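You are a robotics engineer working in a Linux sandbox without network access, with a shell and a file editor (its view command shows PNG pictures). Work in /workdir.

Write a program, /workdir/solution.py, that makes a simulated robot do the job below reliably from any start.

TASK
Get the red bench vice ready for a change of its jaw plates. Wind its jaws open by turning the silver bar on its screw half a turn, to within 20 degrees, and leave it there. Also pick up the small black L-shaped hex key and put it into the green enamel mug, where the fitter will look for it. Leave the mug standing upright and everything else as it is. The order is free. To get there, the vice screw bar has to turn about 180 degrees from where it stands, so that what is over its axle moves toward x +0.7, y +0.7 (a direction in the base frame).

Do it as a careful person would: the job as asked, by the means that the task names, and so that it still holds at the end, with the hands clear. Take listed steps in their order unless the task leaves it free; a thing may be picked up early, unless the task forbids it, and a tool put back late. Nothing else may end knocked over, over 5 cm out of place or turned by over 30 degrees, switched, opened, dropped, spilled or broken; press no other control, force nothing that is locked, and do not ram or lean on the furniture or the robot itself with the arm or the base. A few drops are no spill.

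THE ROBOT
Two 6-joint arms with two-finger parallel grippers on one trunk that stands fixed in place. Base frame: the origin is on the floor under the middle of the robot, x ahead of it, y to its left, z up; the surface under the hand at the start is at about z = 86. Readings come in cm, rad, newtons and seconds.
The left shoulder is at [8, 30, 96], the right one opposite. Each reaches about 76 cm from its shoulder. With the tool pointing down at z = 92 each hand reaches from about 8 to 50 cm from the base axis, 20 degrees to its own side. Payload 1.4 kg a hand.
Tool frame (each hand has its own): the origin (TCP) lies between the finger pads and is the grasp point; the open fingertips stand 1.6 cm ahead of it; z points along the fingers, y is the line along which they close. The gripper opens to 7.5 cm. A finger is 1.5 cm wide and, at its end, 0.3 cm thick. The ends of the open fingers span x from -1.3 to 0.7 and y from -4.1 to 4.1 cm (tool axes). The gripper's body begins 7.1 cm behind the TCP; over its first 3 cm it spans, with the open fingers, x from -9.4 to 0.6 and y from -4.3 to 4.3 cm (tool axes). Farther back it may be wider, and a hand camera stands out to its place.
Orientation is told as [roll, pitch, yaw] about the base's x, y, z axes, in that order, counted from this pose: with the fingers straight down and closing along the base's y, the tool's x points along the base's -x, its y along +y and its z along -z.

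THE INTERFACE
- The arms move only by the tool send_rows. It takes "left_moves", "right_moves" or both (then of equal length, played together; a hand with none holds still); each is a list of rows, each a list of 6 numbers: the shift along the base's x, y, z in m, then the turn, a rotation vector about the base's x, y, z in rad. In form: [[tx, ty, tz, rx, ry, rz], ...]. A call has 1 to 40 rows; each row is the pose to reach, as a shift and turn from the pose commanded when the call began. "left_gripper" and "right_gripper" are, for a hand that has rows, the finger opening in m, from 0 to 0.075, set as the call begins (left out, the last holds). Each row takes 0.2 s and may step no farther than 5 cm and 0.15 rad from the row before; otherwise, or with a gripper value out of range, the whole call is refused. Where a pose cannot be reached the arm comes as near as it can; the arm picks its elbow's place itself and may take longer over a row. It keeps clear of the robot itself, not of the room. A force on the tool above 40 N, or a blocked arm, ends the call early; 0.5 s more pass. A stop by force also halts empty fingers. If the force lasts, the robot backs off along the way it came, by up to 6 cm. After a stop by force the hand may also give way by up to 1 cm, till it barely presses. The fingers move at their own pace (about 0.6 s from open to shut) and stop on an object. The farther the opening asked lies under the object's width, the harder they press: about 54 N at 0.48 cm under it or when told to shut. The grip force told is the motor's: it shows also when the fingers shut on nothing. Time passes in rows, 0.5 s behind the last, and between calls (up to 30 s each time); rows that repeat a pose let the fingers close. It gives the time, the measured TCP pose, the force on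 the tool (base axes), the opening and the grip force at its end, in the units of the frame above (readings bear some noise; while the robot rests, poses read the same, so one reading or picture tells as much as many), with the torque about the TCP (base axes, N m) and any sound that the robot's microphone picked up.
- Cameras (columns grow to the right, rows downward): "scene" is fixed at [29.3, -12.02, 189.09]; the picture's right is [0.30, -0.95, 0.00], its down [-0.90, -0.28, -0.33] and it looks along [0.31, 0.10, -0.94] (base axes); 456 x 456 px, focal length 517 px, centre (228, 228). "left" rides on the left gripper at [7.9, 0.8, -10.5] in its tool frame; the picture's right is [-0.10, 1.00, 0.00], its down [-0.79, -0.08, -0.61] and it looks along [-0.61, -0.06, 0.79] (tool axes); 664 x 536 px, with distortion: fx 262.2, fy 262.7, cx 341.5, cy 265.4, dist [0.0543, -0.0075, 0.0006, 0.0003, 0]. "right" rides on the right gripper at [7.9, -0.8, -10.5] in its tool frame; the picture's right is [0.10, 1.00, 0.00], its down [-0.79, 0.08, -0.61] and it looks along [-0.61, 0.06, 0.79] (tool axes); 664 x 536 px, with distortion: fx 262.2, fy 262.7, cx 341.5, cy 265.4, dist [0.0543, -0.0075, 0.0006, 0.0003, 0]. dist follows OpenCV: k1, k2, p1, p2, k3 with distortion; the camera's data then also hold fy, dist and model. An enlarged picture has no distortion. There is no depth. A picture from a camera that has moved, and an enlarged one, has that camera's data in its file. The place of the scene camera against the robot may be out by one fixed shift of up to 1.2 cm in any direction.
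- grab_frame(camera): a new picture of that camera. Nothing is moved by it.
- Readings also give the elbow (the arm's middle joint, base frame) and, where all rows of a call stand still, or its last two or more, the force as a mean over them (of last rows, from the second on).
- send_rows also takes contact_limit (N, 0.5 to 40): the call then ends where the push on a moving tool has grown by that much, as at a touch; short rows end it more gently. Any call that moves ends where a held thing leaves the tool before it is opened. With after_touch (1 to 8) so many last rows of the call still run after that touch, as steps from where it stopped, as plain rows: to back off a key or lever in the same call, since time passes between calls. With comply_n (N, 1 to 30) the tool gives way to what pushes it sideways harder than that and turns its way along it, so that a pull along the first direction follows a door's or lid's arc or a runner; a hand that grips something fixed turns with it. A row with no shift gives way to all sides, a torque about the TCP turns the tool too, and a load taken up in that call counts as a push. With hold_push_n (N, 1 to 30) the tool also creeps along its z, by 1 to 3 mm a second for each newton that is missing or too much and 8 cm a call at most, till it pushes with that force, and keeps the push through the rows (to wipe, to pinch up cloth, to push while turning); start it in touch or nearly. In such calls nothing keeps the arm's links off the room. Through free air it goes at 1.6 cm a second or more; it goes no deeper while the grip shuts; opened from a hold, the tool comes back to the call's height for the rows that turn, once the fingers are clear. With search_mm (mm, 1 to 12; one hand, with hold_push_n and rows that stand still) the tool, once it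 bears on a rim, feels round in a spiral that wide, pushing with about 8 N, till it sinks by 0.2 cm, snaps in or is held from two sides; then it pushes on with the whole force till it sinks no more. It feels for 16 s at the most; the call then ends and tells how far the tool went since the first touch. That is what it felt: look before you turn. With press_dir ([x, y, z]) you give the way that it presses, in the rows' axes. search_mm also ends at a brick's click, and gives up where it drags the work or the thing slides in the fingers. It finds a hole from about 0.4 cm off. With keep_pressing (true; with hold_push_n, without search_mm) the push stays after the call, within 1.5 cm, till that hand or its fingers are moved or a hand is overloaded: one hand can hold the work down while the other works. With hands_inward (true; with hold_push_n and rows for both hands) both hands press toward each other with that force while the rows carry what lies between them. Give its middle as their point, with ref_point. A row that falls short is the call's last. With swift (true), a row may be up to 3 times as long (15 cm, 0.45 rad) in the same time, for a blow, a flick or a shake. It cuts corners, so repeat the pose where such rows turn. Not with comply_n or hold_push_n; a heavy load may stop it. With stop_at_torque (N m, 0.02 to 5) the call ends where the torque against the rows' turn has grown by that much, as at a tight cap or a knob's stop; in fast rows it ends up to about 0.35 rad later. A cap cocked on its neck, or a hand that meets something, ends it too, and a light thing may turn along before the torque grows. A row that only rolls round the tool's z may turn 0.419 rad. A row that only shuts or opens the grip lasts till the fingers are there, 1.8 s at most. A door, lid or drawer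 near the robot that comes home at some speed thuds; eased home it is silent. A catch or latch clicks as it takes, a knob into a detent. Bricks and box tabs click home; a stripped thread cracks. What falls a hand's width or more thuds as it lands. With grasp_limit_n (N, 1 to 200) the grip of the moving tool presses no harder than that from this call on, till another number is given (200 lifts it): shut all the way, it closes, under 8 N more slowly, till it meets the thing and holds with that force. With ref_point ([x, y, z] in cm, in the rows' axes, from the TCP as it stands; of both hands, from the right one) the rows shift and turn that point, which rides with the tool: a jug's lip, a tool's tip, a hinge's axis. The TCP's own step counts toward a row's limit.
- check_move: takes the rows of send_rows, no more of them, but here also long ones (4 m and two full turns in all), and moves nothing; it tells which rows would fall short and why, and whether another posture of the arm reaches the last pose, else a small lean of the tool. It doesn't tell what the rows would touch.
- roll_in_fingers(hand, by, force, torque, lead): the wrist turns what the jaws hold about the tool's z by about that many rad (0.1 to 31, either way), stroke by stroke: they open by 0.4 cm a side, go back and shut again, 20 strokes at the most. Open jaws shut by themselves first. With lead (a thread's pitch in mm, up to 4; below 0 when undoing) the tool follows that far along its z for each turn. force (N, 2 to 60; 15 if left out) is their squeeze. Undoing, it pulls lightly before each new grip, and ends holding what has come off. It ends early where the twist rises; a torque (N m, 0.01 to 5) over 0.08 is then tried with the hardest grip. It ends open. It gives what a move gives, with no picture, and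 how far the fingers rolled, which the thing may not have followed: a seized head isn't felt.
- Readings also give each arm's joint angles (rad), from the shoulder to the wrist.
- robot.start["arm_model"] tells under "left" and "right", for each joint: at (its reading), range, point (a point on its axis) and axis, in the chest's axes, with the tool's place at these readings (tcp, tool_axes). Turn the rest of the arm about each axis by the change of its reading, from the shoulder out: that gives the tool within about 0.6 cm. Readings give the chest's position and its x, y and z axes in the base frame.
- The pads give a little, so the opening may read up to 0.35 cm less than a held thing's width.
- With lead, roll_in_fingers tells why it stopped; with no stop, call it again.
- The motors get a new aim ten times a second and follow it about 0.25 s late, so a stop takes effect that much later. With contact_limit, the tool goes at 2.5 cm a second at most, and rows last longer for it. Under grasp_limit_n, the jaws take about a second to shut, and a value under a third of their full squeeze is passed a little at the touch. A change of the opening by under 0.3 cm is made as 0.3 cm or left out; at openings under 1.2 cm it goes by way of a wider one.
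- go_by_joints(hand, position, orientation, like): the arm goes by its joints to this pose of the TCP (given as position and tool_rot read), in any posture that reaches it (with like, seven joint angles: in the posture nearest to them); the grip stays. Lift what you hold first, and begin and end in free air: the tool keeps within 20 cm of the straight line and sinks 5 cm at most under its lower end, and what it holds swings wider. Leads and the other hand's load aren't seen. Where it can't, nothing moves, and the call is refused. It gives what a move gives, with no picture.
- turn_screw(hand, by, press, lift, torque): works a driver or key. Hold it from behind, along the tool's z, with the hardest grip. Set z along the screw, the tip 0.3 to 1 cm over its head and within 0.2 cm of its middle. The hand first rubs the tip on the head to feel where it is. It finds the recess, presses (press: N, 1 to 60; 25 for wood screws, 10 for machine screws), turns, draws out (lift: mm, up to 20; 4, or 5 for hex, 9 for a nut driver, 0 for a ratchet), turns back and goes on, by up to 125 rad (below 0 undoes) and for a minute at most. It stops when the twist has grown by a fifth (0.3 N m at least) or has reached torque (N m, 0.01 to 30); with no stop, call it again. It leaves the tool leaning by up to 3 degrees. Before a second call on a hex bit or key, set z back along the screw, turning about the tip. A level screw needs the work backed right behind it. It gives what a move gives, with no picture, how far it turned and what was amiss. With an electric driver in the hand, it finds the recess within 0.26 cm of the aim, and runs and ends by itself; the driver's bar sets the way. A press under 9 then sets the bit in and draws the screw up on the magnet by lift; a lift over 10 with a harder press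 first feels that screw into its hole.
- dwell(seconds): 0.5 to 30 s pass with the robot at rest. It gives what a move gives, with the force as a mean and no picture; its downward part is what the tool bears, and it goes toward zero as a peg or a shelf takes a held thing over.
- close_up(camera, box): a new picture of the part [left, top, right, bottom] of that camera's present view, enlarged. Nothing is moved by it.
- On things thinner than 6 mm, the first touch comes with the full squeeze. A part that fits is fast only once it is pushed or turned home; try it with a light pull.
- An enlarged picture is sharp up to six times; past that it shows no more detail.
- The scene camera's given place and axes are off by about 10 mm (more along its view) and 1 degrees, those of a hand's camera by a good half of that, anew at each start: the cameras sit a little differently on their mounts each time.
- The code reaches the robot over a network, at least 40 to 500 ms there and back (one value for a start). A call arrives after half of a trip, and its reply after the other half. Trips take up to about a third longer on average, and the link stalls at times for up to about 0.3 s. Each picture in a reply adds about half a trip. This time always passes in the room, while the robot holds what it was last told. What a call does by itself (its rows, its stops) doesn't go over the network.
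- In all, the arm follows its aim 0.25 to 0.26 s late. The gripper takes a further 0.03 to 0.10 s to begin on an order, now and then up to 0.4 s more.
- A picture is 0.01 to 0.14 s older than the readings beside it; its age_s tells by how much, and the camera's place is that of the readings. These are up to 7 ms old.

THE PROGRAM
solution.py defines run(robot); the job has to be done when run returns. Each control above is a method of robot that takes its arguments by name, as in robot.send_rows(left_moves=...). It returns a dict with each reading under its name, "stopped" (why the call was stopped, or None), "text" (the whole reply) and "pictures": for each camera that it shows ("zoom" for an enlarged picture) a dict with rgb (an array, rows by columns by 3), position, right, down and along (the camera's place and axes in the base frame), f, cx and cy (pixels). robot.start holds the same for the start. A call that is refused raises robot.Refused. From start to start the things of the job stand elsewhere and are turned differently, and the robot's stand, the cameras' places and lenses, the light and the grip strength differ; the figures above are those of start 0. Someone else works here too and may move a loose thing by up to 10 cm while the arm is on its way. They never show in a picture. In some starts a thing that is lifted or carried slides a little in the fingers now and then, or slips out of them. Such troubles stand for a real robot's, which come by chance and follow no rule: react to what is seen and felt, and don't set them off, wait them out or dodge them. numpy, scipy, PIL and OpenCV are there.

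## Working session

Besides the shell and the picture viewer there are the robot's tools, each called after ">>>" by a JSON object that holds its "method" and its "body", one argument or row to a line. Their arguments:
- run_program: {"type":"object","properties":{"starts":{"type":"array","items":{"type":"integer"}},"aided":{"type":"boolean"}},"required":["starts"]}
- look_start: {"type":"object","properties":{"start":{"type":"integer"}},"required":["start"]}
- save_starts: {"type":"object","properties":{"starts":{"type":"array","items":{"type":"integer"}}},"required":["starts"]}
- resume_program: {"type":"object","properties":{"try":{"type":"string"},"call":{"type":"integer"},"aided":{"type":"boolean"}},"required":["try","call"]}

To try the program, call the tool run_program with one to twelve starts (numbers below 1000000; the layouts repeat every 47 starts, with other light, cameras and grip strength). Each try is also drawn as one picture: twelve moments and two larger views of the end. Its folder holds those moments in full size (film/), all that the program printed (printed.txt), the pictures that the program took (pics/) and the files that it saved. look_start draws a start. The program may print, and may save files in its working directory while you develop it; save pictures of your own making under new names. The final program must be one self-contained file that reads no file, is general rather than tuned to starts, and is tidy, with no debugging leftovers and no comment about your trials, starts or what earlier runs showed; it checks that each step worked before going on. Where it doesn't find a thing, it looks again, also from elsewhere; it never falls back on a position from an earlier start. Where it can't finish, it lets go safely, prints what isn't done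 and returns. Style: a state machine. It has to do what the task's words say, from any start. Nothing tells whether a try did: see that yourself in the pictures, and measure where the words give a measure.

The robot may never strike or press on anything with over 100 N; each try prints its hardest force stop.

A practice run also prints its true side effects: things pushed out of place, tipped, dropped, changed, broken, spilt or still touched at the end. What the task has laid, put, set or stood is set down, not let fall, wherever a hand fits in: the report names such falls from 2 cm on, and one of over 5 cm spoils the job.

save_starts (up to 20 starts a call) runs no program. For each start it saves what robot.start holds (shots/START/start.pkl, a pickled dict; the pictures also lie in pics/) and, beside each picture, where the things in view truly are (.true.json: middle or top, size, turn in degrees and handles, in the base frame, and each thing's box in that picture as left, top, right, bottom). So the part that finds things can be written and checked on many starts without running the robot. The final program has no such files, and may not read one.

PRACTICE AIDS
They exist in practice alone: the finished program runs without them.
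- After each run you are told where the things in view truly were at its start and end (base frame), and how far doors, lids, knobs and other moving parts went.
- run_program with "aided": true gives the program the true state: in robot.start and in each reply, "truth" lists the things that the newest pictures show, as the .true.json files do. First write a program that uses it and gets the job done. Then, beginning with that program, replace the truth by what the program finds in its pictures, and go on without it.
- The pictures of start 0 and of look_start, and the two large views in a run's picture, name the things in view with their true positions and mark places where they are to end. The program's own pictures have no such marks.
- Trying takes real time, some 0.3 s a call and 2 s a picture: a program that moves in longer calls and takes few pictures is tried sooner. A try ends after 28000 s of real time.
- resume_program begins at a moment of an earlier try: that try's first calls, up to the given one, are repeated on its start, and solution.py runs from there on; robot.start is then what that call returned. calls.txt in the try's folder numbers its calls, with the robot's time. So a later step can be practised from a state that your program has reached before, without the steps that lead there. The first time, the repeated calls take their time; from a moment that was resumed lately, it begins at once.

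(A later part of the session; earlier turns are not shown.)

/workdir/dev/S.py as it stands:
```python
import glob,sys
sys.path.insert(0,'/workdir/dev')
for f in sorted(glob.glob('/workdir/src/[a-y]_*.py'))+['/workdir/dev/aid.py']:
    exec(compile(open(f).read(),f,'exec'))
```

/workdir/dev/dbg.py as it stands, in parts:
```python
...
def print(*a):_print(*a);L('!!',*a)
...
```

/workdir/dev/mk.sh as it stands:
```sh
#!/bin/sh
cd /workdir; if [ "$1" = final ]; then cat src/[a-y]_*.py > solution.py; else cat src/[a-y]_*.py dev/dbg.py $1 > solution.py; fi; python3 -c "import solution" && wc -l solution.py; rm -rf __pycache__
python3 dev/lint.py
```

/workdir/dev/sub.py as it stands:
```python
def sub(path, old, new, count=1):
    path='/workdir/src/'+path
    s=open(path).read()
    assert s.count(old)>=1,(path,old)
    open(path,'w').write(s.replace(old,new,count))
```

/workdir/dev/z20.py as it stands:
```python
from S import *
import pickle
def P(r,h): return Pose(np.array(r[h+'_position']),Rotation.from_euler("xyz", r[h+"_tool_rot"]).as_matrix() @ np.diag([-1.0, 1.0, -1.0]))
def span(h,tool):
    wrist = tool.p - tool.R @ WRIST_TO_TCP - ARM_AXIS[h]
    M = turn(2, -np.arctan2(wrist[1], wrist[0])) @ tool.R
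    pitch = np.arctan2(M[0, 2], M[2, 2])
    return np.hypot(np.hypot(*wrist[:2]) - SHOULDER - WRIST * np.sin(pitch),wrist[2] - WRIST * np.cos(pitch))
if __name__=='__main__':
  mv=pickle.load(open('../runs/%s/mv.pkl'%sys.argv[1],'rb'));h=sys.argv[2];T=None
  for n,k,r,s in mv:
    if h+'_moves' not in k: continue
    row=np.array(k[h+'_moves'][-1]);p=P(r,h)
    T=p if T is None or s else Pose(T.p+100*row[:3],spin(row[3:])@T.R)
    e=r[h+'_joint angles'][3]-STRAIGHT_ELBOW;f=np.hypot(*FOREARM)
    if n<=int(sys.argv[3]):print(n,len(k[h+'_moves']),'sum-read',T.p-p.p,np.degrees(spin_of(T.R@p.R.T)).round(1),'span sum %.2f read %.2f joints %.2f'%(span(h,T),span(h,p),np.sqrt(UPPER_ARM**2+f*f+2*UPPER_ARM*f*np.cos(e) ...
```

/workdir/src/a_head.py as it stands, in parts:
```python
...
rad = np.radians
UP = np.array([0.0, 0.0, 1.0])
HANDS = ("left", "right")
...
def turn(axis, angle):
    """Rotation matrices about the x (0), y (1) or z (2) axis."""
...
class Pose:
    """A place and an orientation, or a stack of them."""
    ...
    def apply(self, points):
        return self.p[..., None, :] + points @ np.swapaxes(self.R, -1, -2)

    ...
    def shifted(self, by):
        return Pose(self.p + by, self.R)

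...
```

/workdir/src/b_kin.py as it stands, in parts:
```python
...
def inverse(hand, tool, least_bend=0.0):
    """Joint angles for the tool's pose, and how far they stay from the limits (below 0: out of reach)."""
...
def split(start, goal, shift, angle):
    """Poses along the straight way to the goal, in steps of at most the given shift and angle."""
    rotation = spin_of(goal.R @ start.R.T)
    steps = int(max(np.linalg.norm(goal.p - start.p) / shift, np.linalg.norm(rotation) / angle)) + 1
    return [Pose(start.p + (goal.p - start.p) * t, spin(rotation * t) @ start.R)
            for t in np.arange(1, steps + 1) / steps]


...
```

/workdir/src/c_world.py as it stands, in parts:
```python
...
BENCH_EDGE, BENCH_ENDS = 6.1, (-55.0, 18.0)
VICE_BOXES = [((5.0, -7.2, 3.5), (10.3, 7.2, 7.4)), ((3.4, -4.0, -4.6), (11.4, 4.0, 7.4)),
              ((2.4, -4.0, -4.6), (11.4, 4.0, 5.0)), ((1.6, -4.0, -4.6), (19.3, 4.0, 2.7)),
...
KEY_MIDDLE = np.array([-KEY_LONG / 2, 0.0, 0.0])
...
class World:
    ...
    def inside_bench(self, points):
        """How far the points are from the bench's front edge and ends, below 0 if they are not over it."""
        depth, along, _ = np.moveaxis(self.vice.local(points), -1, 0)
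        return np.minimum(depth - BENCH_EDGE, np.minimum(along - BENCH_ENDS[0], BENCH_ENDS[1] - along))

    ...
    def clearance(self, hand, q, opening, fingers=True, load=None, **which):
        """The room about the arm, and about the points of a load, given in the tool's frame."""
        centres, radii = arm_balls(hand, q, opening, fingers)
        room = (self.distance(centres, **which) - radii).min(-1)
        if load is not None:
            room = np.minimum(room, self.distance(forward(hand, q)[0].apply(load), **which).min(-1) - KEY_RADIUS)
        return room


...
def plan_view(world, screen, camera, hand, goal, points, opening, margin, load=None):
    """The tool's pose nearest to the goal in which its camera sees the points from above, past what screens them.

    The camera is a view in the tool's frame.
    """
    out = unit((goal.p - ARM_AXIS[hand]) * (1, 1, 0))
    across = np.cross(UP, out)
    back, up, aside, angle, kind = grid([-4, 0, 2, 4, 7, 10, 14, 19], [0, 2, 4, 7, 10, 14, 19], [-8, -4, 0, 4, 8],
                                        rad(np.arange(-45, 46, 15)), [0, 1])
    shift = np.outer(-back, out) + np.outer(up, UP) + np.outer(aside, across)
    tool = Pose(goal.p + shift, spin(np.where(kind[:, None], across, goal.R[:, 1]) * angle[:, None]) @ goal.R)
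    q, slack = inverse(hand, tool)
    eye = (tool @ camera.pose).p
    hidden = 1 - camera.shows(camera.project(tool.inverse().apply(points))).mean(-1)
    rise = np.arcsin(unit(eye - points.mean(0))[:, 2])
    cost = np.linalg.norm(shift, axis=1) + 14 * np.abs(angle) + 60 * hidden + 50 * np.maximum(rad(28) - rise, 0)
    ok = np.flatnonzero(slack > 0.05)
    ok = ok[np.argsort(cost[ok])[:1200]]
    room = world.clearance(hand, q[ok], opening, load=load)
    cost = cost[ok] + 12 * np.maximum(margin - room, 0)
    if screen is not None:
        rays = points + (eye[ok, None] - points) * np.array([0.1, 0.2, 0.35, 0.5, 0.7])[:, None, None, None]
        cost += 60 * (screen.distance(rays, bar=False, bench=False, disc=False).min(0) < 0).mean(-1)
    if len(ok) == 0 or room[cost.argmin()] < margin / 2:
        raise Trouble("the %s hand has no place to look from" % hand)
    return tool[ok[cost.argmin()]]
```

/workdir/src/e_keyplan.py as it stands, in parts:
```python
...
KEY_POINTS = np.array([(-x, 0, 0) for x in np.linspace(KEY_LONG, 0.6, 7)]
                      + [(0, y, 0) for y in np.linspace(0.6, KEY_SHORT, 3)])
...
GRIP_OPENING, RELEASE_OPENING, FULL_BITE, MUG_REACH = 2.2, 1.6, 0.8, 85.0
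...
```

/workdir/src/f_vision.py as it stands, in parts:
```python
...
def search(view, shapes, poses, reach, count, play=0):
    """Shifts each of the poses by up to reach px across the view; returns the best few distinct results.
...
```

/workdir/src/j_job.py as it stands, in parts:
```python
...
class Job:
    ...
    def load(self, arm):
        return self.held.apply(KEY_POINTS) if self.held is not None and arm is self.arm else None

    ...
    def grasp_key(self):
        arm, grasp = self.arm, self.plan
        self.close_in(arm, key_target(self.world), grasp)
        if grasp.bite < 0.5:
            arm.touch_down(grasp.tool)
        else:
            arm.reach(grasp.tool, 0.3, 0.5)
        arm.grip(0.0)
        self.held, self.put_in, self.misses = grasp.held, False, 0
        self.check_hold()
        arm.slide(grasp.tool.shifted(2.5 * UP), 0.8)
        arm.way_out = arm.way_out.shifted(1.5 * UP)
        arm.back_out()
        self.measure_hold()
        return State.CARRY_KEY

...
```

```bash
cd /workdir && grep -v "findkey" runs/049_start165/log.txt | cut -c1-140 | sed -n 1,26p; sed -n 10,26p runs/049_start165/moves.txt | cut -c1-150; cat src/e_keyplan.py
```

```text
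PREPARE t0 call 0
   fit 1 calibrate q [0.89] sh [0.54] s 0.64 d [-0.28 -0.12  0.4 ] [-0.1 -0.   0.2] prior 0.3
   fit 2 calibrate q [0.86] sh [0.39] s 0.49 d [-0.1   0.8  -0.82] [-0.5  0.1  0.2] prior 0.3
SURVEY t24 call 14
   inmug 3 0.36 [68.04 11.66 86.  ]
APPROACH_KEY t24 call 20
   fit 5 sight q [0.61 0.86] sh [1. 1.] s 0.71 d [-0.56  1.71 -0.56] [ 0.9  0.8 -0.7] prior 2.0
   fit 6 adjust_disc q [0.87] sh [1.] s 0.87 d [0.02 0.01 0.  ] [-0.1 -0.2  0. ] prior 0.4
   grasp left at [-8.5  0.   0. ] leg in tool [-0.79  0.    0.61] y.z 0.00 open 2.2 bite 0.80 cost 0.4
   arm l shift [0.   0.   0.59] twist [-0.9 -0.8  0.7] scene [-0.57  1.69  0.  ] w 2.17 cpu 22
APPROACH_KEY t45 call 23
   fit 7 sight q [0.46 0.83] sh [1. 1.] s 0.61 d [-0.07  0.11 -0.03] [-0.2 -0.4  0.3] prior 0.6
   fit 8 adjust_disc q [0.83] sh [1.] s 0.83 d [0.18 0.02 0.  ] [-0.1 -0.1  0. ] prior 0.4
   grasp left at [-8.5  0.  -0. ] leg in tool [-0.79  0.    0.61] y.z 0.00 open 2.2 bite 0.80 cost 0.4
   arm l shift [0.   0.   0.62] twist [-0.7 -0.5  0.5] scene [-0.64  1.8   0.  ] w 2.17 cpu 21
GRASP_KEY t81 call 27
   fit 9 sight q [0.46 0.81] sh [1. 1.] s 0.60 d [-0.04  0.   -0.03] [-0.1 -0.1  0.1] prior 0.3
   fit 10 sight q [0.46 0.8 ] sh [0.82 0.91] s 0.56 d [0.01 0.   0.02] [-0.1 -0.   0.3] prior 0.4
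   fit 11 sight q [0.49 0.85] sh [0.76 0.79] s 0.56 d [-0.02 -0.02  0.04] [0.1 0.1 0.3] prior 0.4
!! GRASP_KEY: the left arm was stopped: stopped in row 4 (left hand): the held thing left the tool; the commanded pose is now the measured o
   arm l shift [0.05 0.02 0.59] twist [-0.6 -0.4 -0.2] scene [-0.64  1.8   0.  ] w 0.00 cpu 1
RECOVER t95 call 39
!! RECOVER: the key is not in the fingers
   arm l shift [0.05 0.02 0.59] twist [-0.6 -0.4 -0.2] scene [-0.64  1.8   0.  ] w 0.00 cpu 0
RECOVER t96 call 40
   arm l shift [0.05 0.02 0.59] twist [-0.6 -0.4 -0.2] scene [-0.64  1.8   0.  ] w 0.00 cpu 0
14 t24 r rows 3 last [-5.48  0.   -3.18] pos [ 25.08 -30.08 100.51] F [-1.   1.1  0.7] w 7.50 
21 t44 l rows 21 last [ 22.82 -32.89  -3.32] pos [47.71 -2.84 97.47] F [-0.4 -0.9  2.2] w 2.17 
24 t68 l rows 2 last [-0.14  1.57 -4.56] pos [47.47 -1.36 92.73] F [-1.9  0.6  0.5] w 2.17 
27 t81 l rows 4 last [0. 0. 0.] pos [47.47 -1.35 92.74] F [-3.9  1.9 -1.6] w 2.17 
30 t84 l rows 5 last [ 0.38  0.33 -2.74] pos [47.92 -1.15 90.4 ] F [-0.5 -0.8  1.4] w 2.17 
33 t87 l rows 4 last [ 0.53 -0.06 -1.38] pos [48.38 -1.27 88.97] F [-0.1 -0.4  1.8] w 2.17 
36 t90 l rows 4 last [ 0.74 -0.11 -0.59] pos [48.89 -1.2  87.91] F [-2.3  1.9  0.4] w 2.17 
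37 t92 l rows 4 last [0. 0. 0.] pos [48.91 -1.2  87.89] F [-3.6  2.9 -0.2] w 0.40 
38 t93 l rows 5 last [-0.4  -0.42  3.71] pos [48.62 -1.43 90.17] F [ 1.4  0.1 -1.8] w 0.40 
39 t95 l rows 4 last [-1.17  0.28  3.86] pos [47.58 -1.15 94.13] F [0.8 0.9 0. ] w 0.00 stopped in row 4 (left hand): the held thing left the tool; th
40 t96 l rows 2 last [-0.3   0.19 -1.22] pos [47.43 -1.12 93.78] F [-0.7  1.3  1.7] w 0.00 
41 t100 l rows 16 last [-22.18  31.11   6.39] pos [25.45 30.17 99.48] F [ 3.  -1.7  2.6] w 0.00 
57 t130 r rows 6 last [ -3.44 -10.67  -0.2 ] pos [ 21.49 -40.74 100.37] F [-1.4  3.6 -2.6] w 7.50 
58 t132 l rows 6 last [-3.74 10.6   0.11] pos [21.48 40.73 99.34] F [-0.3 -2.  -0.9] w 0.00 
73 t161 l rows 16 last [ 23.01 -31.76  12.73] pos [ 44.05   9.02 112.03] F [0.8 0.9 1.3] w 0.00 
76 t186 l rows 11 last [-19.25  20.93 -12.11] pos [25.39 29.86 99.96] F [ 2.  -1.5  1.9] w 0.00 
77 t190 r rows 16 last [23.1  31.82 13.01] pos [ 44.51  -9.11 112.9 ] F [-6.1 -3.8 -5.7] w 7.50 
# ------------------------------------------------------------------ planning for the key

KEY_POINTS = np.array([(-x, 0, 0) for x in np.linspace(KEY_LONG, 0.6, 7)]
                      + [(0, y, 0) for y in np.linspace(0.6, KEY_SHORT, 3)])
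# Where the key may be gripped: the point, the leg's direction there, and what that costs.
GRIPS = [((-7.9, 0, 0), (1, 0, 0), 0.1), ((-6.5, 0, 0), (1, 0, 0), 0.0), ((-4.6, 0, 0), (1, 0, 0), 0.0),
         ((-3.2, 0, 0), (1, 0, 0), 0.3), ((-1.9, 0, 0), (1, 0, 0), 0.8), ((0, 2.1, 0), (0, -1, 0), 1.5)]
# Where the fingertips may bear on it to pull it, told in the same way.
PRESSES = [((-8.3, 0, 0), (1, 0, 0), 0.8), ((-6.8, 0, 0), (1, 0, 0), 0.1), ((-4.3, 0, 0), (1, 0, 0), 0.0),
           ((-1.5, 0, 0), (1, 0, 0), 0.1), ((0, 1.8, 0), (0, -1, 0), 0.5), ((0, 2.6, 0), (0, -1, 0), 1.0)]
GRIP_OPENING, RELEASE_OPENING, FULL_BITE, MUG_REACH = 2.2, 1.6, 0.8, 85.0
# How far askew, in degrees, and how wide open the fingers may come: as a rule, and if nothing else will do.
USUAL_WAYS = [(0, GRIP_OPENING), (8, GRIP_OPENING), (-8, GRIP_OPENING), (0, 1.5)]
LAST_WAYS = [(skew, opening) for skew in (16, -16, 26, -26) for opening in (3.0, 2.2)]
HAND_OVER_COST, GIVER_RETREAT, TAKER_APPROACH, TAKING_OPENING, TAKING_BITE = 4.0, 4.0, 7.5, 3.0, 1.6


@dataclass
class Grasp:
    hand: str
    tool: Pose
    away: np.ndarray    # the way from which the fingers come
    opening: float
    held: Pose          # the key in the tool's frame, once the fingers have shut
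    bite: float         # how far the fingertips reach past the key's axis
    cost: float


def pinch_of(held):
    """The gripped point of the held key in the tool's frame, with x along that leg and y across the fingers."""
    x, y, _ = held.local(np.array([0.0, 0.0, 0.6]))
    point, leg = ((x, 0, 0), held.R[:, 0]) if abs(held.R[1, 0]) < 0.2 and abs(y) < -x else ((0, y, 0), held.R[:, 1])
    leg = unit(leg * (1, 0, 1))
    return Pose(held.p + held.R @ point, np.stack([leg, (0, 1, 0), np.cross(leg, (0, 1, 0))], -1))


def tip_corners(opening):
    return np.array([(x, side * (opening / 2 + y), TIP_Z - back) for side in (-1, 1)
                     for back, y in ((0, 0), (0, TIP_THICK), (1, 0.4), (2, 0.5), (3.2, 0.95), (4.5, 1.45))
                     for x in (TIP_HALF, -TIP_HALF - FINGER_SLANT * back)])


def lies_flat(key):
    return key.apply(KEY_POINTS)[:, 2].max() < BENCH_Z + 2 * KEY_RADIUS


def tips_about(key, grip, tilts, leans):
    """Tool poses with the fingertips on both sides of a leg, tilted about it and leaning along it.

    Also returns the way in which each of them has to go on to bite.
    """
    point, leg = key.p + key.R @ grip[0], key.R @ grip[1]
    tilt, lean, side = grid(rad(tilts), rad(leans), [-1, 1])
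    level = unit(np.cross(UP, leg))
    y = np.outer(np.cos(tilt), level) + np.outer(np.sin(tilt), np.cross(leg, level))
    down = np.cross(y, leg)
    z = np.cos(lean)[:, None] * down + np.outer(np.sin(lean), leg)
    y = y * side[:, None]
    return Pose(point - TIP_Z * z - down * (TIP_HALF * np.abs(np.sin(lean)))[:, None], np.stack([np.cross(y, z), y, z], -1)), down


def grasps_at(world, key, grip, opening, hand):
    """The reachable ways to take the lying key at one of its grips."""
    tips, down = tips_about(key, grip, [0] if lies_flat(key) else np.arange(-60, 61, 10), np.arange(-67.5, 68, 7.5))
    away = 3 * UP - 2 * tips.R[:, :, 2]
    slack = np.minimum(inverse(hand, tips.shifted(0.5 * down))[1], inverse(hand, tips.shifted(away))[1])
    tips, down, away, slack = (values[slack > 0.05] for values in (tips, down, away, slack))
    if len(slack) == 0:
        return []
    depths, corners = np.arange(0.05, FULL_BITE + 0.01, 0.05), np.vstack([tip_corners(opening), tip_corners(0.5)])
    points = tips.shifted(down * depths[:, None, None]).apply(corners)
    free = np.minimum(world.bench_distance(points), world.disc_distance(points)).min(-1) > -0.01
    bite = 0.05 * np.cumprod(free, axis=0).sum(0)
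    tool, fingers = tips.shifted(down * bite[:, None]), finger_balls(opening)
    room = np.minimum((world.distance(tool.apply(fingers[:, :3]), bench=False, disc=False) - fingers[:, 3]).min(-1) + 0.7,
                      world.clearance(hand, inverse(hand, tool)[0], opening, fingers=False))
    tilt, lean = np.abs(np.arcsin(tool.R[:, 2, 1])), np.abs(np.arcsin(tool.R[:, :, 2] @ key.R @ grip[1]))
    eye = tool.apply(CAMERA_PLACE[None])[:, 0, 2] - key.p[2]
    cost = (grip[2] + 2 * tilt + 0.5 * lean + 2 * (FULL_BITE - bite) + 5 * np.maximum(0.2 - slack, 0)
            + 0.7 * np.maximum(2.5 - room, 0) + 0.2 * np.clip(2 - eye, 0, 5))
    return [Grasp(hand, tool[i], away[i], opening, tool[i].inverse() @ key, bite[i], cost[i])
            for i in np.flatnonzero((room > 1.0) & (bite > 0.17))]


def grasps_of(world, hands, ways):
    """The ways to take the key, the surest first. Fingers that close askew swing it round into line."""
    grasps = []
    for grip, (skew, opening), hand in product(GRIPS, ways, hands):
        point = world.key.p + world.key.R @ grip[0]
        key = Pose(point, turn(2, rad(skew))) @ world.key.shifted(-point)
        cost = grip[2] + 0.1 * abs(skew) + 2 * max(GRIP_OPENING - opening, 0)
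        if skew == 0 or world.distance(key.apply(KEY_POINTS) + 0.5 * UP).min() > 0.4:
            grasps += grasps_at(world, key, (*grip[:2], cost), opening, hand)
    return sorted(grasps, key=lambda grasp: grasp.cost)


@dataclass
class Placing:
    tool: Pose
    lift: float     # how far the key's lowest point stays over the mug's floor
    cost: float

    @property
    def above(self):
        """The tool's pose in which the key hangs clear over the rim."""
        return self.tool.shifted(UP * (MUG_HEIGHT + 1.5 - self.lift))


def plan_placing(world, hand, held):
    """How the held key is set deepest and safest into the mug, if at all."""
    toward = world.mug - ARM_AXIS[hand]
    if np.linalg.norm(toward[:2]) > MUG_REACH:
        return None
    pitch, swing, roll = grid(rad(np.arange(80, 181, 5)), rad(np.arange(-45, 46, 15)), rad(np.arange(-110, 111, 10)))
    R = turn(2, np.arctan2(toward[1], toward[0])) @ turn(1, pitch) @ turn(0, swing) @ turn(2, roll)
    R = R[np.abs((R @ held.R[:, 0])[:, 2]) > np.cos(rad(55))]
    points = held.apply(KEY_POINTS) @ np.swapaxes(R, 1, 2)
    height = points[..., 2] - points[..., 2].min(1, keepdims=True)
    best = None
    for lift, nearer in product(np.arange(0.4, 4.0, 0.5), (0.0, 0.6, 1.2)):
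        if best is not None and best.cost < lift + nearer:
            continue
        inside = (height + lift + MUG_FLOOR + KEY_RADIUS < MUG_HEIGHT + 0.5)[..., None]
        middle = (np.where(inside, points, np.inf).min(1) + np.where(inside, points, -np.inf).max(1)) / 2
        middle[:, :2] += nearer * unit(toward[:2])
        play = MUG_INNER - KEY_RADIUS - (np.linalg.norm((points - middle[:, None])[..., :2], axis=-1) * inside[..., 0]).max(1)
        middle[:, 2] = points[..., 2].min(1) - lift - MUG_FLOOR - KEY_RADIUS
        tool = Pose(world.mug - middle, R)
        q, slack = inverse(hand, tool)
        slack = np.minimum(slack, inverse(hand, Placing(tool, lift, 0.0).above)[1])
        ok = np.flatnonzero((slack > 0.04) & (play > 0.6))
        room = np.minimum(world.clearance(hand, q[ok], RELEASE_OPENING, fingers=False) - 0.7,
                          world.clearance(hand, q[ok], RELEASE_OPENING))
        cost = (lift + nearer + 1.5 * np.maximum(2.0 - play[ok], 0) + 5 * np.maximum(0.15 - slack[ok], 0)
                + 2 * np.maximum(1.2 - room, 0))[room > 0.2]
        if len(cost) and (best is None or cost.min() < best.cost):
            best = Placing(tool[ok[room > 0.2][cost.argmin()]], lift, cost.min())
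    return best


def room_between(first, second):
    """The least distance between two sets of balls, each given as centres and radii."""
    return (np.linalg.norm(first[0][..., :, None, :] - second[0][..., None, :, :], axis=-1)
            - first[1][:, None] - second[1]).min((-1, -2))


def takings(giver, held):
    """The ways for the other hand to grip the held key clear of the giver's hand, in the giver's tool frame."""
    hand, grasps = other_hand(giver), []
    theirs = np.vstack([hand_balls(giver, 0.5), finger_balls(0.5), finger_balls(GRIP_OPENING)])
    mine = np.vstack([hand_balls(hand, TAKING_OPENING), finger_balls(TAKING_OPENING), finger_balls(0.5)])
    for grip in GRIPS:
        tips, down = tips_about(ORIGIN, grip, np.arange(0, 360, 30), np.arange(-45, 46, 15))
        tool = held @ tips.shifted(TAKING_BITE * down)
        other_leg = held.apply(KEY_POINTS[-2:] if grip[1][0] else KEY_POINTS[:-4])
        room = np.minimum(room_between((tool.apply(mine[:, :3]), mine[:, 3]), (theirs[:, :3], theirs[:, 3])),
                          room_between((tool.apply(mine[:, :3]), mine[:, 3]), (other_leg, np.zeros(1))) + 0.5)
        tool, room = tool[room > 1.2], room[room > 1.2]
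        away = -TAKER_APPROACH * tool.R[:, :, 2]
        parted = room_between((tool.shifted(away + GIVER_RETREAT * UP).apply(mine[:, :3]), mine[:, 3]), (theirs[:, :3], theirs[:, 3]))
        cost = (0.5 * np.abs(tool.R[:, :, 2] @ held.R @ grip[1]) + 0.7 * np.maximum(3.0 - room, 0)
                + 0.5 * np.abs(tool.R[:, 2, 2] + 0.5) + 0.8 * np.abs(tool.R[:, 1, 1]))
        grasps += [Grasp(hand, tool[i], away[i], TAKING_OPENING, tool[i].inverse() @ held, TAKING_BITE, cost[i])
                   for i in np.flatnonzero(parted > 4)]
    return sorted(grasps, key=lambda grasp: grasp.cost)


class Routes:
    """What it costs to get the key from a grasp into the mug, with up to so many hand-overs."""

    def __init__(self, world):
        self.world, self.direct, self.onward = world, {}, {}

    def cost(self, grasp, passes):
        """The mean of the costs for a mug that stands where it seems to, and for one that is 1 cm farther off."""
        kind = (grasp.hand, *np.round(grasp.held.local(pinch_of(grasp.held).p)), *np.round(grasp.held.R[:, 0], 1))
        if kind not in self.direct:
            mug = self.world.mug
            placings = [plan_placing(replace(self.world, mug=place), grasp.hand, grasp.held)
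                        for place in (mug, mug + unit((mug - ARM_AXIS[grasp.hand]) * (1, 1, 0)))]
            self.direct[kind] = [np.inf if placing is None else placing.cost for placing in placings]
        if passes and (kind, passes) not in self.onward:
            self.onward[kind, passes] = HAND_OVER_COST + self.best(takings(grasp.hand, grasp.held), passes - 1)[1]
        return np.minimum(self.direct[kind], self.onward.get((kind, passes), np.inf)).mean()

    def best(self, grasps, passes):
        """Of grasps that are sorted by their own cost, the one that costs least in all, and that cost."""
        best, least = None, np.inf
        for grasp in takewhile(lambda grasp: grasp.cost < least, grasps):
            if grasp.cost + self.cost(grasp, passes) < least:
                best, least = grasp, grasp.cost + self.cost(grasp, passes)
        return best, least


def plan_pick(world, hands, ways):
    """The grasp from which the key gets into the mug best, if there is any."""
    routes, grasps = Routes(world), grasps_of(world, hands, ways)
    for passes in range(4):
        best, cost = routes.best(grasps, passes)
        if cost < (passes + 2) * HAND_OVER_COST:
            break
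    return best


@dataclass
class Drag:
    """The shut fingertips bear on the key and pull it over the bench."""
    hand: str
    path: Pose              # the tool's poses
    cost: float
    suffices: bool = False  # whether the key can be gripped afterwards
    away = 3 * UP
    opening = 0.0

    @property
    def tool(self):
        return self.path[0]


def room_to_drag(world, hand, q):
    """How much more room there is about the arm than a drag needs."""
    return np.min([world.clearance(hand, q, 0.0, fingers=False) - 0.8, world.clearance(hand, q, 0.0, bench=False) - 0.7,
                   world.clearance(hand, q, 0.0, fingers=False, bench=False, disc=False) - 1.6], 0)


def presses_on(world, hand):
    """Tool poses that slant over a leg of the key and rest on it, the level way each one points, and its cost."""
    corners = tip_corners(0.0)
    corners = corners[corners[:, 2] == TIP_Z]
    for spot, leg, price in PRESSES:
        point = world.key.p + world.key.R @ spot
        if point[2] > BENCH_Z + 0.9:
            continue
        toward = point - ARM_AXIS[hand]
        heading, pitch, roll = grid(np.arctan2(toward[1], toward[0]) + rad(np.arange(-60, 61, 15)),
                                    rad(np.arange(105, 141, 5)), rad([0, 60, -60, 90, -90, 110, -110]))
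        R, ahead = turn(2, heading) @ turn(1, pitch) @ turn(2, roll), turn(2, heading)[..., 0]
        tips = corners @ np.swapaxes(R, 1, 2)
        weight = np.exp(-10 * tips[..., 2:])
        tool = Pose(point + 0.4 * ahead - (tips * weight).sum(1) / weight.sum(1), R)
        q, slack = inverse(hand, tool)
        slack = np.minimum(slack, inverse(hand, tool.shifted(3 * UP))[1])
        room, along = room_to_drag(world, hand, q), np.abs(ahead @ world.key.R @ leg)
        cost = (price + 2 * along ** 2 + 0.5 * np.abs(np.cos(roll)) + 5 * np.maximum(0.15 - slack, 0)
                + 0.5 * np.maximum(1.2 - room, 0))
        ok = np.flatnonzero((slack > 0.03) & (room > 0))
        for angle in np.unique(heading[ok]):
            i = min(ok[heading[ok] == angle], key=lambda i: cost[i])
            yield tool[i], ahead[i], cost[i]


def drag_along(world, presses, motion):
    """The cheapest press that can follow the key's motion. The fingers pull best straight back."""
    drags = []
    for hand, tool, ahead, cost in presses:
        path = motion @ tool
        tips = path.p + TIP_Z * path.R[:, :, 2]
        drags.append(Drag(hand, path, cost + 3 * (1 + unit(tips[1] - tips[0]) @ ahead)))
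    for drag in sorted(drags, key=lambda drag: drag.cost):
        q, slack = inverse(drag.hand, drag.path)
        spare = room_to_drag(world, drag.hand, q).min() if slack.min() > 0.03 else 0.0
        if spare > 0:
            return replace(drag, cost=drag.cost + max(1 - spare, 0))
    return None


def plan_drag(world, hands):
    """The best pull toward a place where the key can be gripped, if there is any."""
    presses = [(hand, *press) for hand in hands for press in presses_on(world, hand)]
    middle, t = world.key.p + world.key.R @ KEY_MIDDLE, np.linspace(0, 1, 9)
    drags = []
    for length, heading, angle in product((2.0, 3.5, 5.5, 8.0), rad(np.arange(0, 360, 20)), rad([0, 20, -20, 40, -40])):
        middles = middle + np.outer(length * t, turn(2, heading)[:, 0])
        motion = Pose(middles, turn(2, angle * t)) @ ORIGIN.shifted(-middle)
        points = (motion @ world.key).apply(KEY_POINTS) + 0.5 * UP
        room = np.minimum(world.distance(points + 0.5 * UP).min(1) - 0.3, world.inside_bench(points).min(1) - 2)
        if (room < np.minimum(0.85, room[0] - 0.1 + t)).any():
            continue
        drag = drag_along(world, presses, motion)
        if drag is not None:
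            grasps = grasps_of(replace(world, key=motion[-1] @ world.key), HANDS, USUAL_WAYS[:1])
            far = min(np.linalg.norm((middles[-1] - axis)[:2]) for axis in ARM_AXIS.values())
            cost = drag.cost + 0.05 * length + 2 / length + abs(angle)
            cost += grasps[0].cost + 2 / np.sqrt(len(grasps)) if grasps else 0.5 * far
            drags.append(replace(drag, cost=cost, suffices=bool(grasps)))
    return min(drags, key=lambda drag: drag.cost, default=None)


def plan_for_key(world, hands, may_drag):
    """A usual grasp on the key; else a pull that leads to one; else a grasp askew; else a pull that brings it nearer."""
    grasp = plan_pick(world, hands, USUAL_WAYS)
    drag = plan_drag(world, hands) if may_drag and grasp is None else None
    if grasp is None and not (drag and drag.suffices):
        grasp = plan_pick(world, hands, LAST_WAYS)
    return grasp or drag


def plan_hand_over(world, giver, held, attempt=0):
    """Where the giver's tool holds out the key, low over the bench if it can; how the other hand takes it; the cost."""
    q, offers = postures_within(giver, (28, -24, 93), (68, 24, 111), attempt)
    room = np.minimum(world.clearance(giver, q, GRIP_OPENING, load=held.apply(KEY_POINTS)),
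                      20 * inverse(giver, offers.shifted(-GIVER_RETREAT * offers.R[:, :, 2]))[1])
    price = (0.08 * (offers.p[:, 2] - 93) + 0.15 * np.clip(7 - world.inside_bench(offers.p), 0, 10)
             + 0.5 * np.maximum(4 - room, 0))
    q, offers, price = (values[room > 2.5] for values in (q, offers, price))
    routes, grasps, best, least = Routes(world), takings(giver, held), None, np.inf
    for passes in range(3):
        for grasp in sorted(grasps, key=lambda grasp: grasp.cost + routes.cost(grasp, passes)):
            onward = HAND_OVER_COST + grasp.cost + routes.cost(grasp, passes)
            if onward >= least:
                break
            tool = offers @ grasp.tool
            shifts = np.array([0 * tool.p, offers.R @ grasp.away, 2 * unit(tool.p - ARM_AXIS[grasp.hand])])
            q_taker, slack = inverse(grasp.hand, tool.shifted(shifts))
            slack = slack.min(0)
            ok = np.flatnonzero(slack > 0.14)
            centres, radii = arm_balls(grasp.hand, q_taker[0, ok], TAKING_OPENING)
            room = np.minimum(world.clearance(grasp.hand, q_taker[:2, ok], TAKING_OPENING).min(0) - 1,
                              room_between((centres[:, -4:], radii[-4:]), arm_balls(giver, q[ok], GRIP_OPENING)) - 2)
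            cost = np.where(room > 2.5, onward + price[ok] + 0.5 * np.maximum(4 - room, 0) + 3 * np.maximum(0.3 - slack[ok], 0), np.inf)
            if len(ok) and cost.min() < least:
                best, least = (offers[ok[cost.argmin()]], grasp), cost.min()
        if best is not None:
            return (*best, least)
    return None, None, np.inf


def plan_laying(world, hand, held):
    """The tool's pose in which the held key lies on a free part of the bench, as flat as may be."""
    _, tool = postures_within(hand, (20, -70, BENCH_Z), (85, 70, BENCH_Z + 12))
    height = tool.apply(np.vstack([held.apply(KEY_POINTS), tip_corners(GRIP_OPENING)]))[..., 2]
    tool = tool.shifted(np.outer(BENCH_Z + 0.5 - height.min(1), UP))
    points = (tool @ held).apply(KEY_POINTS)
    q, slack = inverse(hand, tool)
    ok = np.flatnonzero((slack > 0.1) & (world.inside_bench(points).min(1) > 4) & (world.distance(points + 2 * UP).min(1) > 2)
                        & (world.clearance(hand, q, GRIP_OPENING, fingers=False) > 1.5))
    if len(ok) == 0:
        raise Trouble("there is no place to lay the key down")
    return tool[ok[points[ok, :, 2].max(1).argmin()]]
```

```bash
cd /workdir/dev && cat > z26.py <<'E'
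from S import *
from z20 import P
import re,os
n=0;mins=[]
for lg in sorted(glob.glob('../runs/0[345]*/log.txt')):
    r=os.path.dirname(lg)+'/';log=open(lg).read()
    ws=sorted(glob.glob(r+'world*.pkl'))
    if not ws or not os.path.exists(r+'mv.pkl'):continue
    mv=pickle.load(open(r+'mv.pkl','rb'));w=load(ws[-1]);n+=1
    if w.vice is None: continue
    ins=[w.inside_bench(P(rep,h).p) for c,k,rep,s in mv for h in HANDS if .15<rep[h+'_grip_width']<.7 and h+'_moves' in k]
    if ins: mins.append((ins[0],min(ins)))
    for c,k,rep,s in mv:
        if s and 'left the tool' in s:
            h=list(k)[0][:-6];p=P(rep,h).p
            m=re.search(r'RECOVER t\d+ call %d\n(?:.*\n)*?   findkey \d+ \d+ ([\d.]+) \[(.*?)\] yaw (\S+)\n(?:APPROACH|WATCH)'%c,log)
            st=re.search(r'!! (\w+).*left the tool',log)
            if m:
                kp=np.array(m[2].split(),float)+turn(2,rad(float(m[3])))@KEY_MIDDLE
                print(r[8:-1],st and st[1],'inside %.1f h %.1f'%(w.inside_bench(p),p[2]-86),'-> score',m[1],'inside %.1f dist %.1f'%(w.inside_bench(kp),np.linalg.norm((kp-p)[:2])))
print(n,'runs');mins=np.array(mins);print(np.percentile(mins,[0,10,25,50,75],axis=0).T)
E
python3 z26.py
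```

```text
036_start121 GRASP_KEY inside 9.0 h 4.6 -> score 0.73 inside 11.4 dist 2.5
036_start121 GRASP_KEY inside 7.1 h 4.4 -> score 0.83 inside 8.7 dist 2.3
037_start121 CARRY_KEY inside 13.4 h 14.0 -> score 0.88 inside 12.6 dist 4.7
039_start131 GRASP_KEY inside 6.6 h 4.4 -> score 0.85 inside 10.4 dist 3.9
049_start165 GRASP_KEY inside -1.1 h 8.1 -> score 0.28 inside 12.3 dist 53.5
72 runs
[[-2.78 -0.14  2.77  7.66 15.8 ]
 [-3.74 -1.5   1.39  5.27 14.04]]
```

```bash
cd /workdir/dev && python3 - <<'E'
from sub import sub
sub('e_keyplan.py','''@dataclass
class Placing:''','''def plan_lift(world, grasp):
    """Where the gripped key is lifted to: up, and in from the bench's edge as far as there is room."""
    tool = grasp.tool.shifted(grasp.away + 1.5 * UP + np.outer(np.arange(9), world.vice.R[:, 0]))
    tool = Pose(tool.p, np.broadcast_to(tool.R, (9, 3, 3)))
    q, slack = inverse(grasp.hand, tool)
    room = world.clearance(grasp.hand, q, 0.5, load=grasp.held.apply(KEY_POINTS))
    onward = (slack[1:] > 0.05) & (room[1:] > min(room[0] - 0.1, 2.5)) & (world.inside_bench(tool.p[:-1]) < SAFE_INSIDE)
    return tool[np.cumprod(onward).sum()]


@dataclass
class Placing:''')
sub('e_keyplan.py','np.clip(7 - world.inside_bench(offers.p), 0, 10)','np.clip(SAFE_INSIDE - world.inside_bench(offers.p), 0, 10)')
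sub('c_world.py','''VICE_BOXES =''','''SAFE_INSIDE = 7.0       # what is carried so far in from the bench's edge stays on the bench if it falls
VICE_BOXES =''')
sub('c_world.py','''    ok = np.flatnonzero(slack > 0.05)
    ok = ok[np.argsort''','''    if load is not None:
        cost += 1.5 * np.maximum(SAFE_INSIDE - world.inside_bench(tool.p), 0)
    ok = np.flatnonzero(slack > 0.05)
    ok = ok[np.argsort''')
sub('j_job.py','''        arm.way_out = arm.way_out.shifted(1.5 * UP)
''','''        arm.way_out = plan_lift(self.world, grasp)
''')
E
cd .. && dev/mk.sh
```

```text
2169 solution.py
long lines 29
```

>>> {"method": "run_program", "body": {
  "starts": [165]
}}

```text
start 165: the program ran to its end; ended at 320 s after 163 calls; force stops 0; side effects: none; picture: runs/050_start165/film.png
truly, at the start (base frame, cm): vice screw bar middle [42.0, 20.0, 90.6], turned to 0.0 degrees (shut 0.0, open 200.0); hex key middle [53.2, -0.9, 87.0], turned -6.0 degrees; mug top [67.2, 13.3, 86.4], turned -102.0 degrees; vice jaw middle [49.5, 20.0, 93.0], slid to 0.0 (shut 0.0, open 8.0); swarf-coated parallel middle [56.5, -53.0, 87.2], turned -94.0 degrees; hardness sample middle [53.2, -1.0, 86.7], turned 0.0 degrees; shop rag middle [69.5, -17.0, 86.3], its own corners [[64.0, -25.4, 86.1], [64.6, -25.4, 86.3], [64.6, -25.1, 86.4], [64.1, -24.7, 86.6]], 27% lying open; swarf-coated parallel middle [63.5, -53.0, 87.2], turned -86.0 degrees; enamel mug middle [66.9, 11.8, 90.0], turned -102.0 degrees; drills drawer middle [66.8, 0.0, 73.1], slid to 0.0 (shut 0.0, open 41.6)
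truly, at the end (base frame, cm): vice screw bar middle [41.7, 20.0, 90.6], turned to 181.2 degrees (shut 0.0, open 200.0); hex key middle [69.8, 12.7, 90.9], turned 127.0 degrees; mug top [67.2, 13.3, 86.4], turned -102.0 degrees; vice jaw middle [49.2, 20.0, 93.0], slid to 0.3 (shut 0.0, open 8.0); swarf-coated parallel middle [56.5, -53.0, 87.2], turned -94.0 degrees; hardness sample middle [53.2, -1.0, 86.7], turned 0.0 degrees
truly, parts that move: vice screw bar turns from 0 (shut) to 200 (open) degrees: 0 at the start, 0 to 181.2 on the way, 181.2 at the end; vice jaw slides from 0 (shut) to 80 (open) mm: 0 at the start, 0 to 3 on the way, 3 at the end; drills drawer slides from 0 (shut) to 416 (open) mm: 0 at the start, 0 to 0 on the way, 0 at the end
GRASP_KEY: the left arm was stopped: stopped in row 7 (left hand): the held thing left the tool; the commanded pose is now the measured one
RECOVER: the key is not in the fingers
GRASP_KEY: the left arm was stopped: stopped in row 5 (left hand): the held thing left the tool; the commanded pose is now the measured one
RECOVER: the key is not in the fingers
Done: the key is in the mug and the bar has turned 181 degrees.
```

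```bash
cd /workdir && grep -v "findkey\|fit " runs/050_start165/log.txt | cut -c1-140 | grep -v "arm l\|arm r" | sed -n 4,30p; sed -n 16,52p runs/050_start165/moves.txt | cut -c1-125
```

```text
APPROACH_KEY t24 call 20
   grasp left at [-8.5  0.   0. ] leg in tool [-0.79 -0.    0.61] y.z 0.00 open 2.2 bite 0.80 cost 0.4
APPROACH_KEY t44 call 23
   grasp left at [-8.5  0.  -0. ] leg in tool [-0.79 -0.    0.61] y.z 0.00 open 2.2 bite 0.80 cost 0.4
GRASP_KEY t78 call 27
!! GRASP_KEY: the left arm was stopped: stopped in row 7 (left hand): the held thing left the tool; the commanded pose is now the measured o
RECOVER t92 call 39
!! RECOVER: the key is not in the fingers
RECOVER t92 call 40
SURVEY t92 call 40
   inmug 12 0.36 [67.48 13.49 86.  ]
APPROACH_KEY t97 call 47
   grasp left at [-8.8 -0.  -0. ] leg in tool [-0.5  -0.    0.87] y.z 0.00 open 2.2 bite 0.80 cost 0.6
GRASP_KEY t121 call 51
!! GRASP_KEY: the left arm was stopped: stopped in row 5 (left hand): the held thing left the tool; the commanded pose is now the measured o
RECOVER t135 call 63
!! RECOVER: the key is not in the fingers
RECOVER t136 call 64
SURVEY t136 call 64
   inmug 20 0.36 [67.43 13.23 86.  ]
APPROACH_KEY t140 call 71
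   grasp left at [-8.8  0.  -0. ] leg in tool [-0.5  -0.    0.87] y.z 0.00 open 2.2 bite 0.55 cost 1.1
GRASP_KEY t165 call 75
CARRY_KEY t180 call 89
   placing lift 0.4 cost 1.0
INSERT_KEY t190 call 95
   placing lift 0.4 cost 0.7
36 t86 l rows 3 last [ 0.31  0.1  -0.85] pos [48.8  -1.33 88.15] F [ 0.3 -0.7  1.7] w 2.17 
37 t88 l rows 4 last [0. 0. 0.] pos [48.83 -1.29 88.15] F [-0.7 -0.5  1.3] w 0.38 
38 t89 l rows 4 last [ 0.11 -0.31  3.93] pos [48.64 -1.27 89.93] F [ 0.5  0.2 -2.2] w 0.38 
39 t92 l rows 7 last [6.76 0.21 2.79] pos [55.55 -1.42 94.66] F [ 0.1 -0.1 -0.1] w 0.00 stopped in row 7 (left hand): the hel
40 t92 l rows 2 last [-0.23  0.33 -1.12] pos [55.22 -1.14 93.54] F [ 4.5 -3.4  2. ] w 0.00 
41 t97 l rows 18 last [-30.13  30.83   7.37] pos [ 25.53  29.77 101.04] F [ 3.1 -1.2  2.5] w 0.00 
48 t112 l rows 17 last [ 25.38 -30.88  -6.12] pos [50.24 -0.61 94.87] F [-5.2  5.5 -1.8] w 2.21 
51 t121 l rows 1 last [ 0.57 -0.4  -1.72] pos [50.78 -1.13 93.32] F [-7.   8.5 -1.1] w 2.21 
54 t124 l rows 5 last [ 0.93 -0.01 -2.21] pos [51.85 -1.63 91.55] F [-0.3  0.6  1. ] w 2.21 
57 t127 l rows 4 last [ 0.46  0.4  -1.71] pos [52.05 -1.21 89.55] F [-3.2  2.5  0.4] w 2.21 
60 t130 l rows 4 last [ 0.12  0.07 -1.6 ] pos [52.64 -1.13 88.51] F [-1.7  0.7  1.8] w 2.21 
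61 t131 l rows 4 last [0. 0. 0.] pos [52.69 -1.28 88.49] F [-0.6 -0.5  2.8] w 0.43 
62 t133 l rows 5 last [-0.04 -0.45  4.32] pos [52.47 -1.24 90.59] F [ 0.4  0.4 -2. ] w 0.43 
63 t135 l rows 5 last [2.78 0.55 2.45] pos [55.16 -1.18 94.66] F [-4.3  4.1 -2.2] w 0.00 stopped in row 5 (left hand): the he
64 t136 l rows 2 last [-0.26  0.31 -0.79] pos [54.9  -0.87 93.99] F [-7.4  6.5 -1.9] w 0.00 
65 t140 l rows 18 last [-29.8   30.55   6.96] pos [ 25.3   29.76 100.74] F [-0.4 -1.6 -1.4] w 0.00 
72 t156 l rows 17 last [ 26.34 -32.32  -5.64] pos [51.13 -2.38 95.32] F [-6.2  6.7 -2.6] w 2.21 
75 t165 l rows 1 last [ 0.06 -0.39 -2.09] pos [51.45 -2.91 93.98] F [-3.3  3.8 -0.5] w 2.21 
78 t169 l rows 6 last [ 1.18  0.06 -2.35] pos [52.35 -2.67 90.93] F [-4.2  3.6 -0.4] w 2.21 
81 t172 l rows 4 last [ 0.14  0.67 -1.82] pos [52.75 -2.5  89.74] F [-0.2 -0.2  1.9] w 2.21 
84 t174 l rows 4 last [ 0.12  0.05 -1.15] pos [52.88 -2.49 88.53] F [ 0.4 -1.5  1.6] w 2.21 
85 t176 l rows 4 last [0. 0. 0.] pos [52.93 -2.48 88.55] F [-0.8  0.2  1.5] w 0.43 
86 t178 l rows 5 last [ 0.1  -0.39  4.23] pos [52.74 -2.45 90.6 ] F [-0.3  0.6 -2.3] w 0.43 
87 t179 l rows 5 last [2.56 0.01 2.46] pos [55.32 -2.58 94.65] F [-3.4  3.  -0.6] w 0.43 
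90 t186 l rows 18 last [ 7.07 14.23 16.64] pos [ 62.32  11.48 111.42] F [-7.5  0.9 -3. ] w 0.43 
91 t187 l rows 2 last [ 1.54  2.06 -5.14] pos [ 63.92  13.54 106.13] F [-8.5  0.4 -2.3] w 0.43 
96 t193 l rows 7 last [-0.32  0.03 -0.4 ] pos [ 63.69  13.54 105.79] F [-11.8   1.3  -5.3] w 0.43 
99 t195 l rows 2 last [ 0.53  0.29 -0.85] pos [ 64.21  13.94 104.99] F [-12.8   0.5  -5.6] w 0.43 
102 t200 l rows 10 last [-0.3  -0.12 -9.39] pos [64.06 13.89 96.06] F [0.  1.2 1.8] w 0.43 
103 t201 l rows 4 last [0. 0. 0.] pos [64.05 13.85 96.05] F [-2.7  0.1  0.2] w 1.63 
104 t204 l rows 8 last [0.26 0.13 9.64] pos [ 64.29  13.96 105.24] F [-8.5  0.  -3.5] w 1.63 
105 t207 l rows 16 last [-37.31  14.98  -4.05] pos [ 27.41  28.91 100.86] F [ 0.4 -0.5  0. ] w 1.63 
106 t208 l rows 1 last [-2.16  0.88 -0.75] pos [ 25.19  29.64 100.06] F [3.5 0.  2. ] w 1.63 
110 t212 l rows 8 last [-5.88 13.83 -0.13] pos [ 19.01  43.67 100.03] F [-0.6 -1.7 -0.7] w 1.63 
111 t216 r rows 21 last [ 7.61 48.59  1.49] pos [ 32.8   18.34 102.28] F [ -1.4 -11.7  -2.6] w 0.00 
112 t217 r rows 2 last [ 0.24  0.41 -0.12] pos [ 33.    18.91 101.87] F [ 0.  -3.3 -1.9] w 0.00 
117 t226 r rows 21 last [ 3.95  4.87 -7.02] pos [36.95 23.86 95.81] F [0.3 1.  2.3] w 0.00 
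```

```bash
cd /workdir/dev && python3 - <<'E'
from sub import sub
sub('e_keyplan.py','''GRIP_OPENING, RELEASE_OPENING, FULL_BITE, MUG_REACH = 2.2, 1.6, 0.8, 85.0
''','''GRIP_OPENING, RELEASE_OPENING, MUG_REACH = 2.2, 1.6, 85.0
SURE_BITE, FULL_BITE = 0.8, 1.3
''')
sub('e_keyplan.py','''2 * (FULL_BITE - bite) + 5''','''2 * np.maximum(SURE_BITE - bite, 0) + 5''')
sub('e_keyplan.py','''    bite = 0.05 * np.cumprod(free, axis=0).sum(0)
''','''    bite = 0.05 * np.cumprod(free, axis=0).sum(0)
    bite = np.maximum(np.minimum(bite, SURE_BITE), bite - 0.3)
''')
sub('e_keyplan.py','np.arange(0.05, FULL_BITE + 0.01, 0.05)','np.arange(0.05, FULL_BITE + 0.31, 0.05)')
E
cd .. && dev/mk.sh
```

```text
2171 solution.py
long lines 29
```

>>> {"method": "run_program", "body": {
  "starts": [165]
}}

```text
start 165: the program ran to its end; ended at 237 s after 116 calls; force stops 0; side effects: none; picture: runs/051_start165/film.png
truly, at the start (base frame, cm): vice screw bar middle [42.0, 20.0, 90.6], turned to 0.0 degrees (shut 0.0, open 200.0); hex key middle [53.2, -0.9, 87.0], turned -6.0 degrees; mug top [67.2, 13.3, 86.4], turned -102.0 degrees; vice jaw middle [49.5, 20.0, 93.0], slid to 0.0 (shut 0.0, open 8.0); swarf-coated parallel middle [56.5, -53.0, 87.2], turned -94.0 degrees; hardness sample middle [53.2, -1.0, 86.7], turned 0.0 degrees; shop rag middle [69.5, -17.0, 86.3], its own corners [[64.0, -25.4, 86.1], [64.6, -25.4, 86.3], [64.6, -25.1, 86.4], [64.1, -24.7, 86.6]], 27% lying open; swarf-coated parallel middle [63.5, -53.0, 87.2], turned -86.0 degrees; enamel mug middle [66.9, 11.8, 90.0], turned -102.0 degrees; drills drawer middle [66.8, 0.0, 73.1], slid to 0.0 (shut 0.0, open 41.6)
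truly, at the end (base frame, cm): vice screw bar middle [41.7, 20.0, 90.6], turned to 177.8 degrees (shut 0.0, open 200.0); hex key middle [67.5, 13.7, 90.0], turned -61.0 degrees; mug top [67.2, 13.3, 86.4], turned -102.0 degrees; vice jaw middle [49.2, 20.0, 93.0], slid to 0.3 (shut 0.0, open 8.0); swarf-coated parallel middle [56.5, -53.0, 87.2], turned -94.0 degrees; hardness sample middle [53.2, -1.0, 86.7], turned 0.0 degrees
truly, parts that move: vice screw bar turns from 0 (shut) to 200 (open) degrees: 0 at the start, 0 to 177.8 on the way, 177.8 at the end; vice jaw slides from 0 (shut) to 80 (open) mm: 0 at the start, 0 to 3 on the way, 3 at the end; drills drawer slides from 0 (shut) to 416 (open) mm: 0 at the start, 0 to 0 on the way, 0 at the end
Done: the key is in the mug and the bar has turned 181 degrees.
```

```bash
cd /workdir && grep -E "grasp|find_held|^[A-Z]" runs/051_start165/log.txt | cut -c1-130 | sed -n 4,18p; grep -h "find_held_key" runs/04[6-9]*/log.txt | grep "prior 0.6" | python3 -c "
import sys,re,numpy as np
D=[]
for l in sys.stdin:
    m=re.search(r' s ([\d.-]+) d \[(.*?)\] \[(.*?)\]',l);D.append([float(m[1])]+[float(x) for x in (m[2]+' '+m[3]).split()])
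D=np.array(D);np.set_printoptions(precision=2,suppress=True);print(len(D));print(np.percentile(np.abs(D),[10,50,90,97],axis=0))"
```

```text
   grasp left at [-8.6  0.  -0. ] leg in tool [-0.71 -0.    0.71] y.z 0.00 open 2.2 bite 1.30 cost 0.5
APPROACH_KEY t46 call 23
   grasp left at [-8.6  0.  -0. ] leg in tool [-0.71 -0.    0.71] y.z 0.00 open 2.2 bite 1.30 cost 0.5
GRASP_KEY t80 call 27
   fit 12 find_held_key q [0.61] sh [0.33] s 0.35 d [-0.   -0.01  0.02] [-4.   0.4 -0.5] prior 0.4
   fit 13 find_held_key q [0.58] sh [0.56] s 0.42 d [ 0.07 -0.   -0.05] [22.  14.7 -0.3] prior 0.6
CARRY_KEY t95 call 41
   fit 15 find_held_key q [0.67] sh [0.37] s 0.40 d [ 0.03 -0.01 -0.01] [-0.3  2.  -1.1] prior 0.4
   fit 16 find_held_key q [0.68] sh [0.36] s 0.41 d [ 0.11 -0.01  0.02] [-6.5  1.2 -0.5] prior 0.6
INSERT_KEY t104 call 47
   fit 17 find_held_key q [0.72] sh [0.33] s 0.41 d [ 0.05 -0.    0.  ] [-4.   0.4 -0.5] prior 0.4
   fit 18 find_held_key q [0.72] sh [0.34] s 0.42 d [ 0.12 -0.    0.01] [-4.4  0.4 -0.4] prior 0.6
SURVEY t118 call 55
WATCH_BAR t122 call 59
AIM_AT_BAR t130 call 63
84
[[ 0.17  0.02  0.    0.    0.33  0.26  0.03]
 [ 0.54  0.13  0.01  0.05  3.2   2.1   0.4 ]
 [ 0.76  0.4   0.03  0.25 10.44 10.24  0.97]
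 [ 0.83  0.7   0.05  0.35 17.4  14.97  1.5 ]]
```

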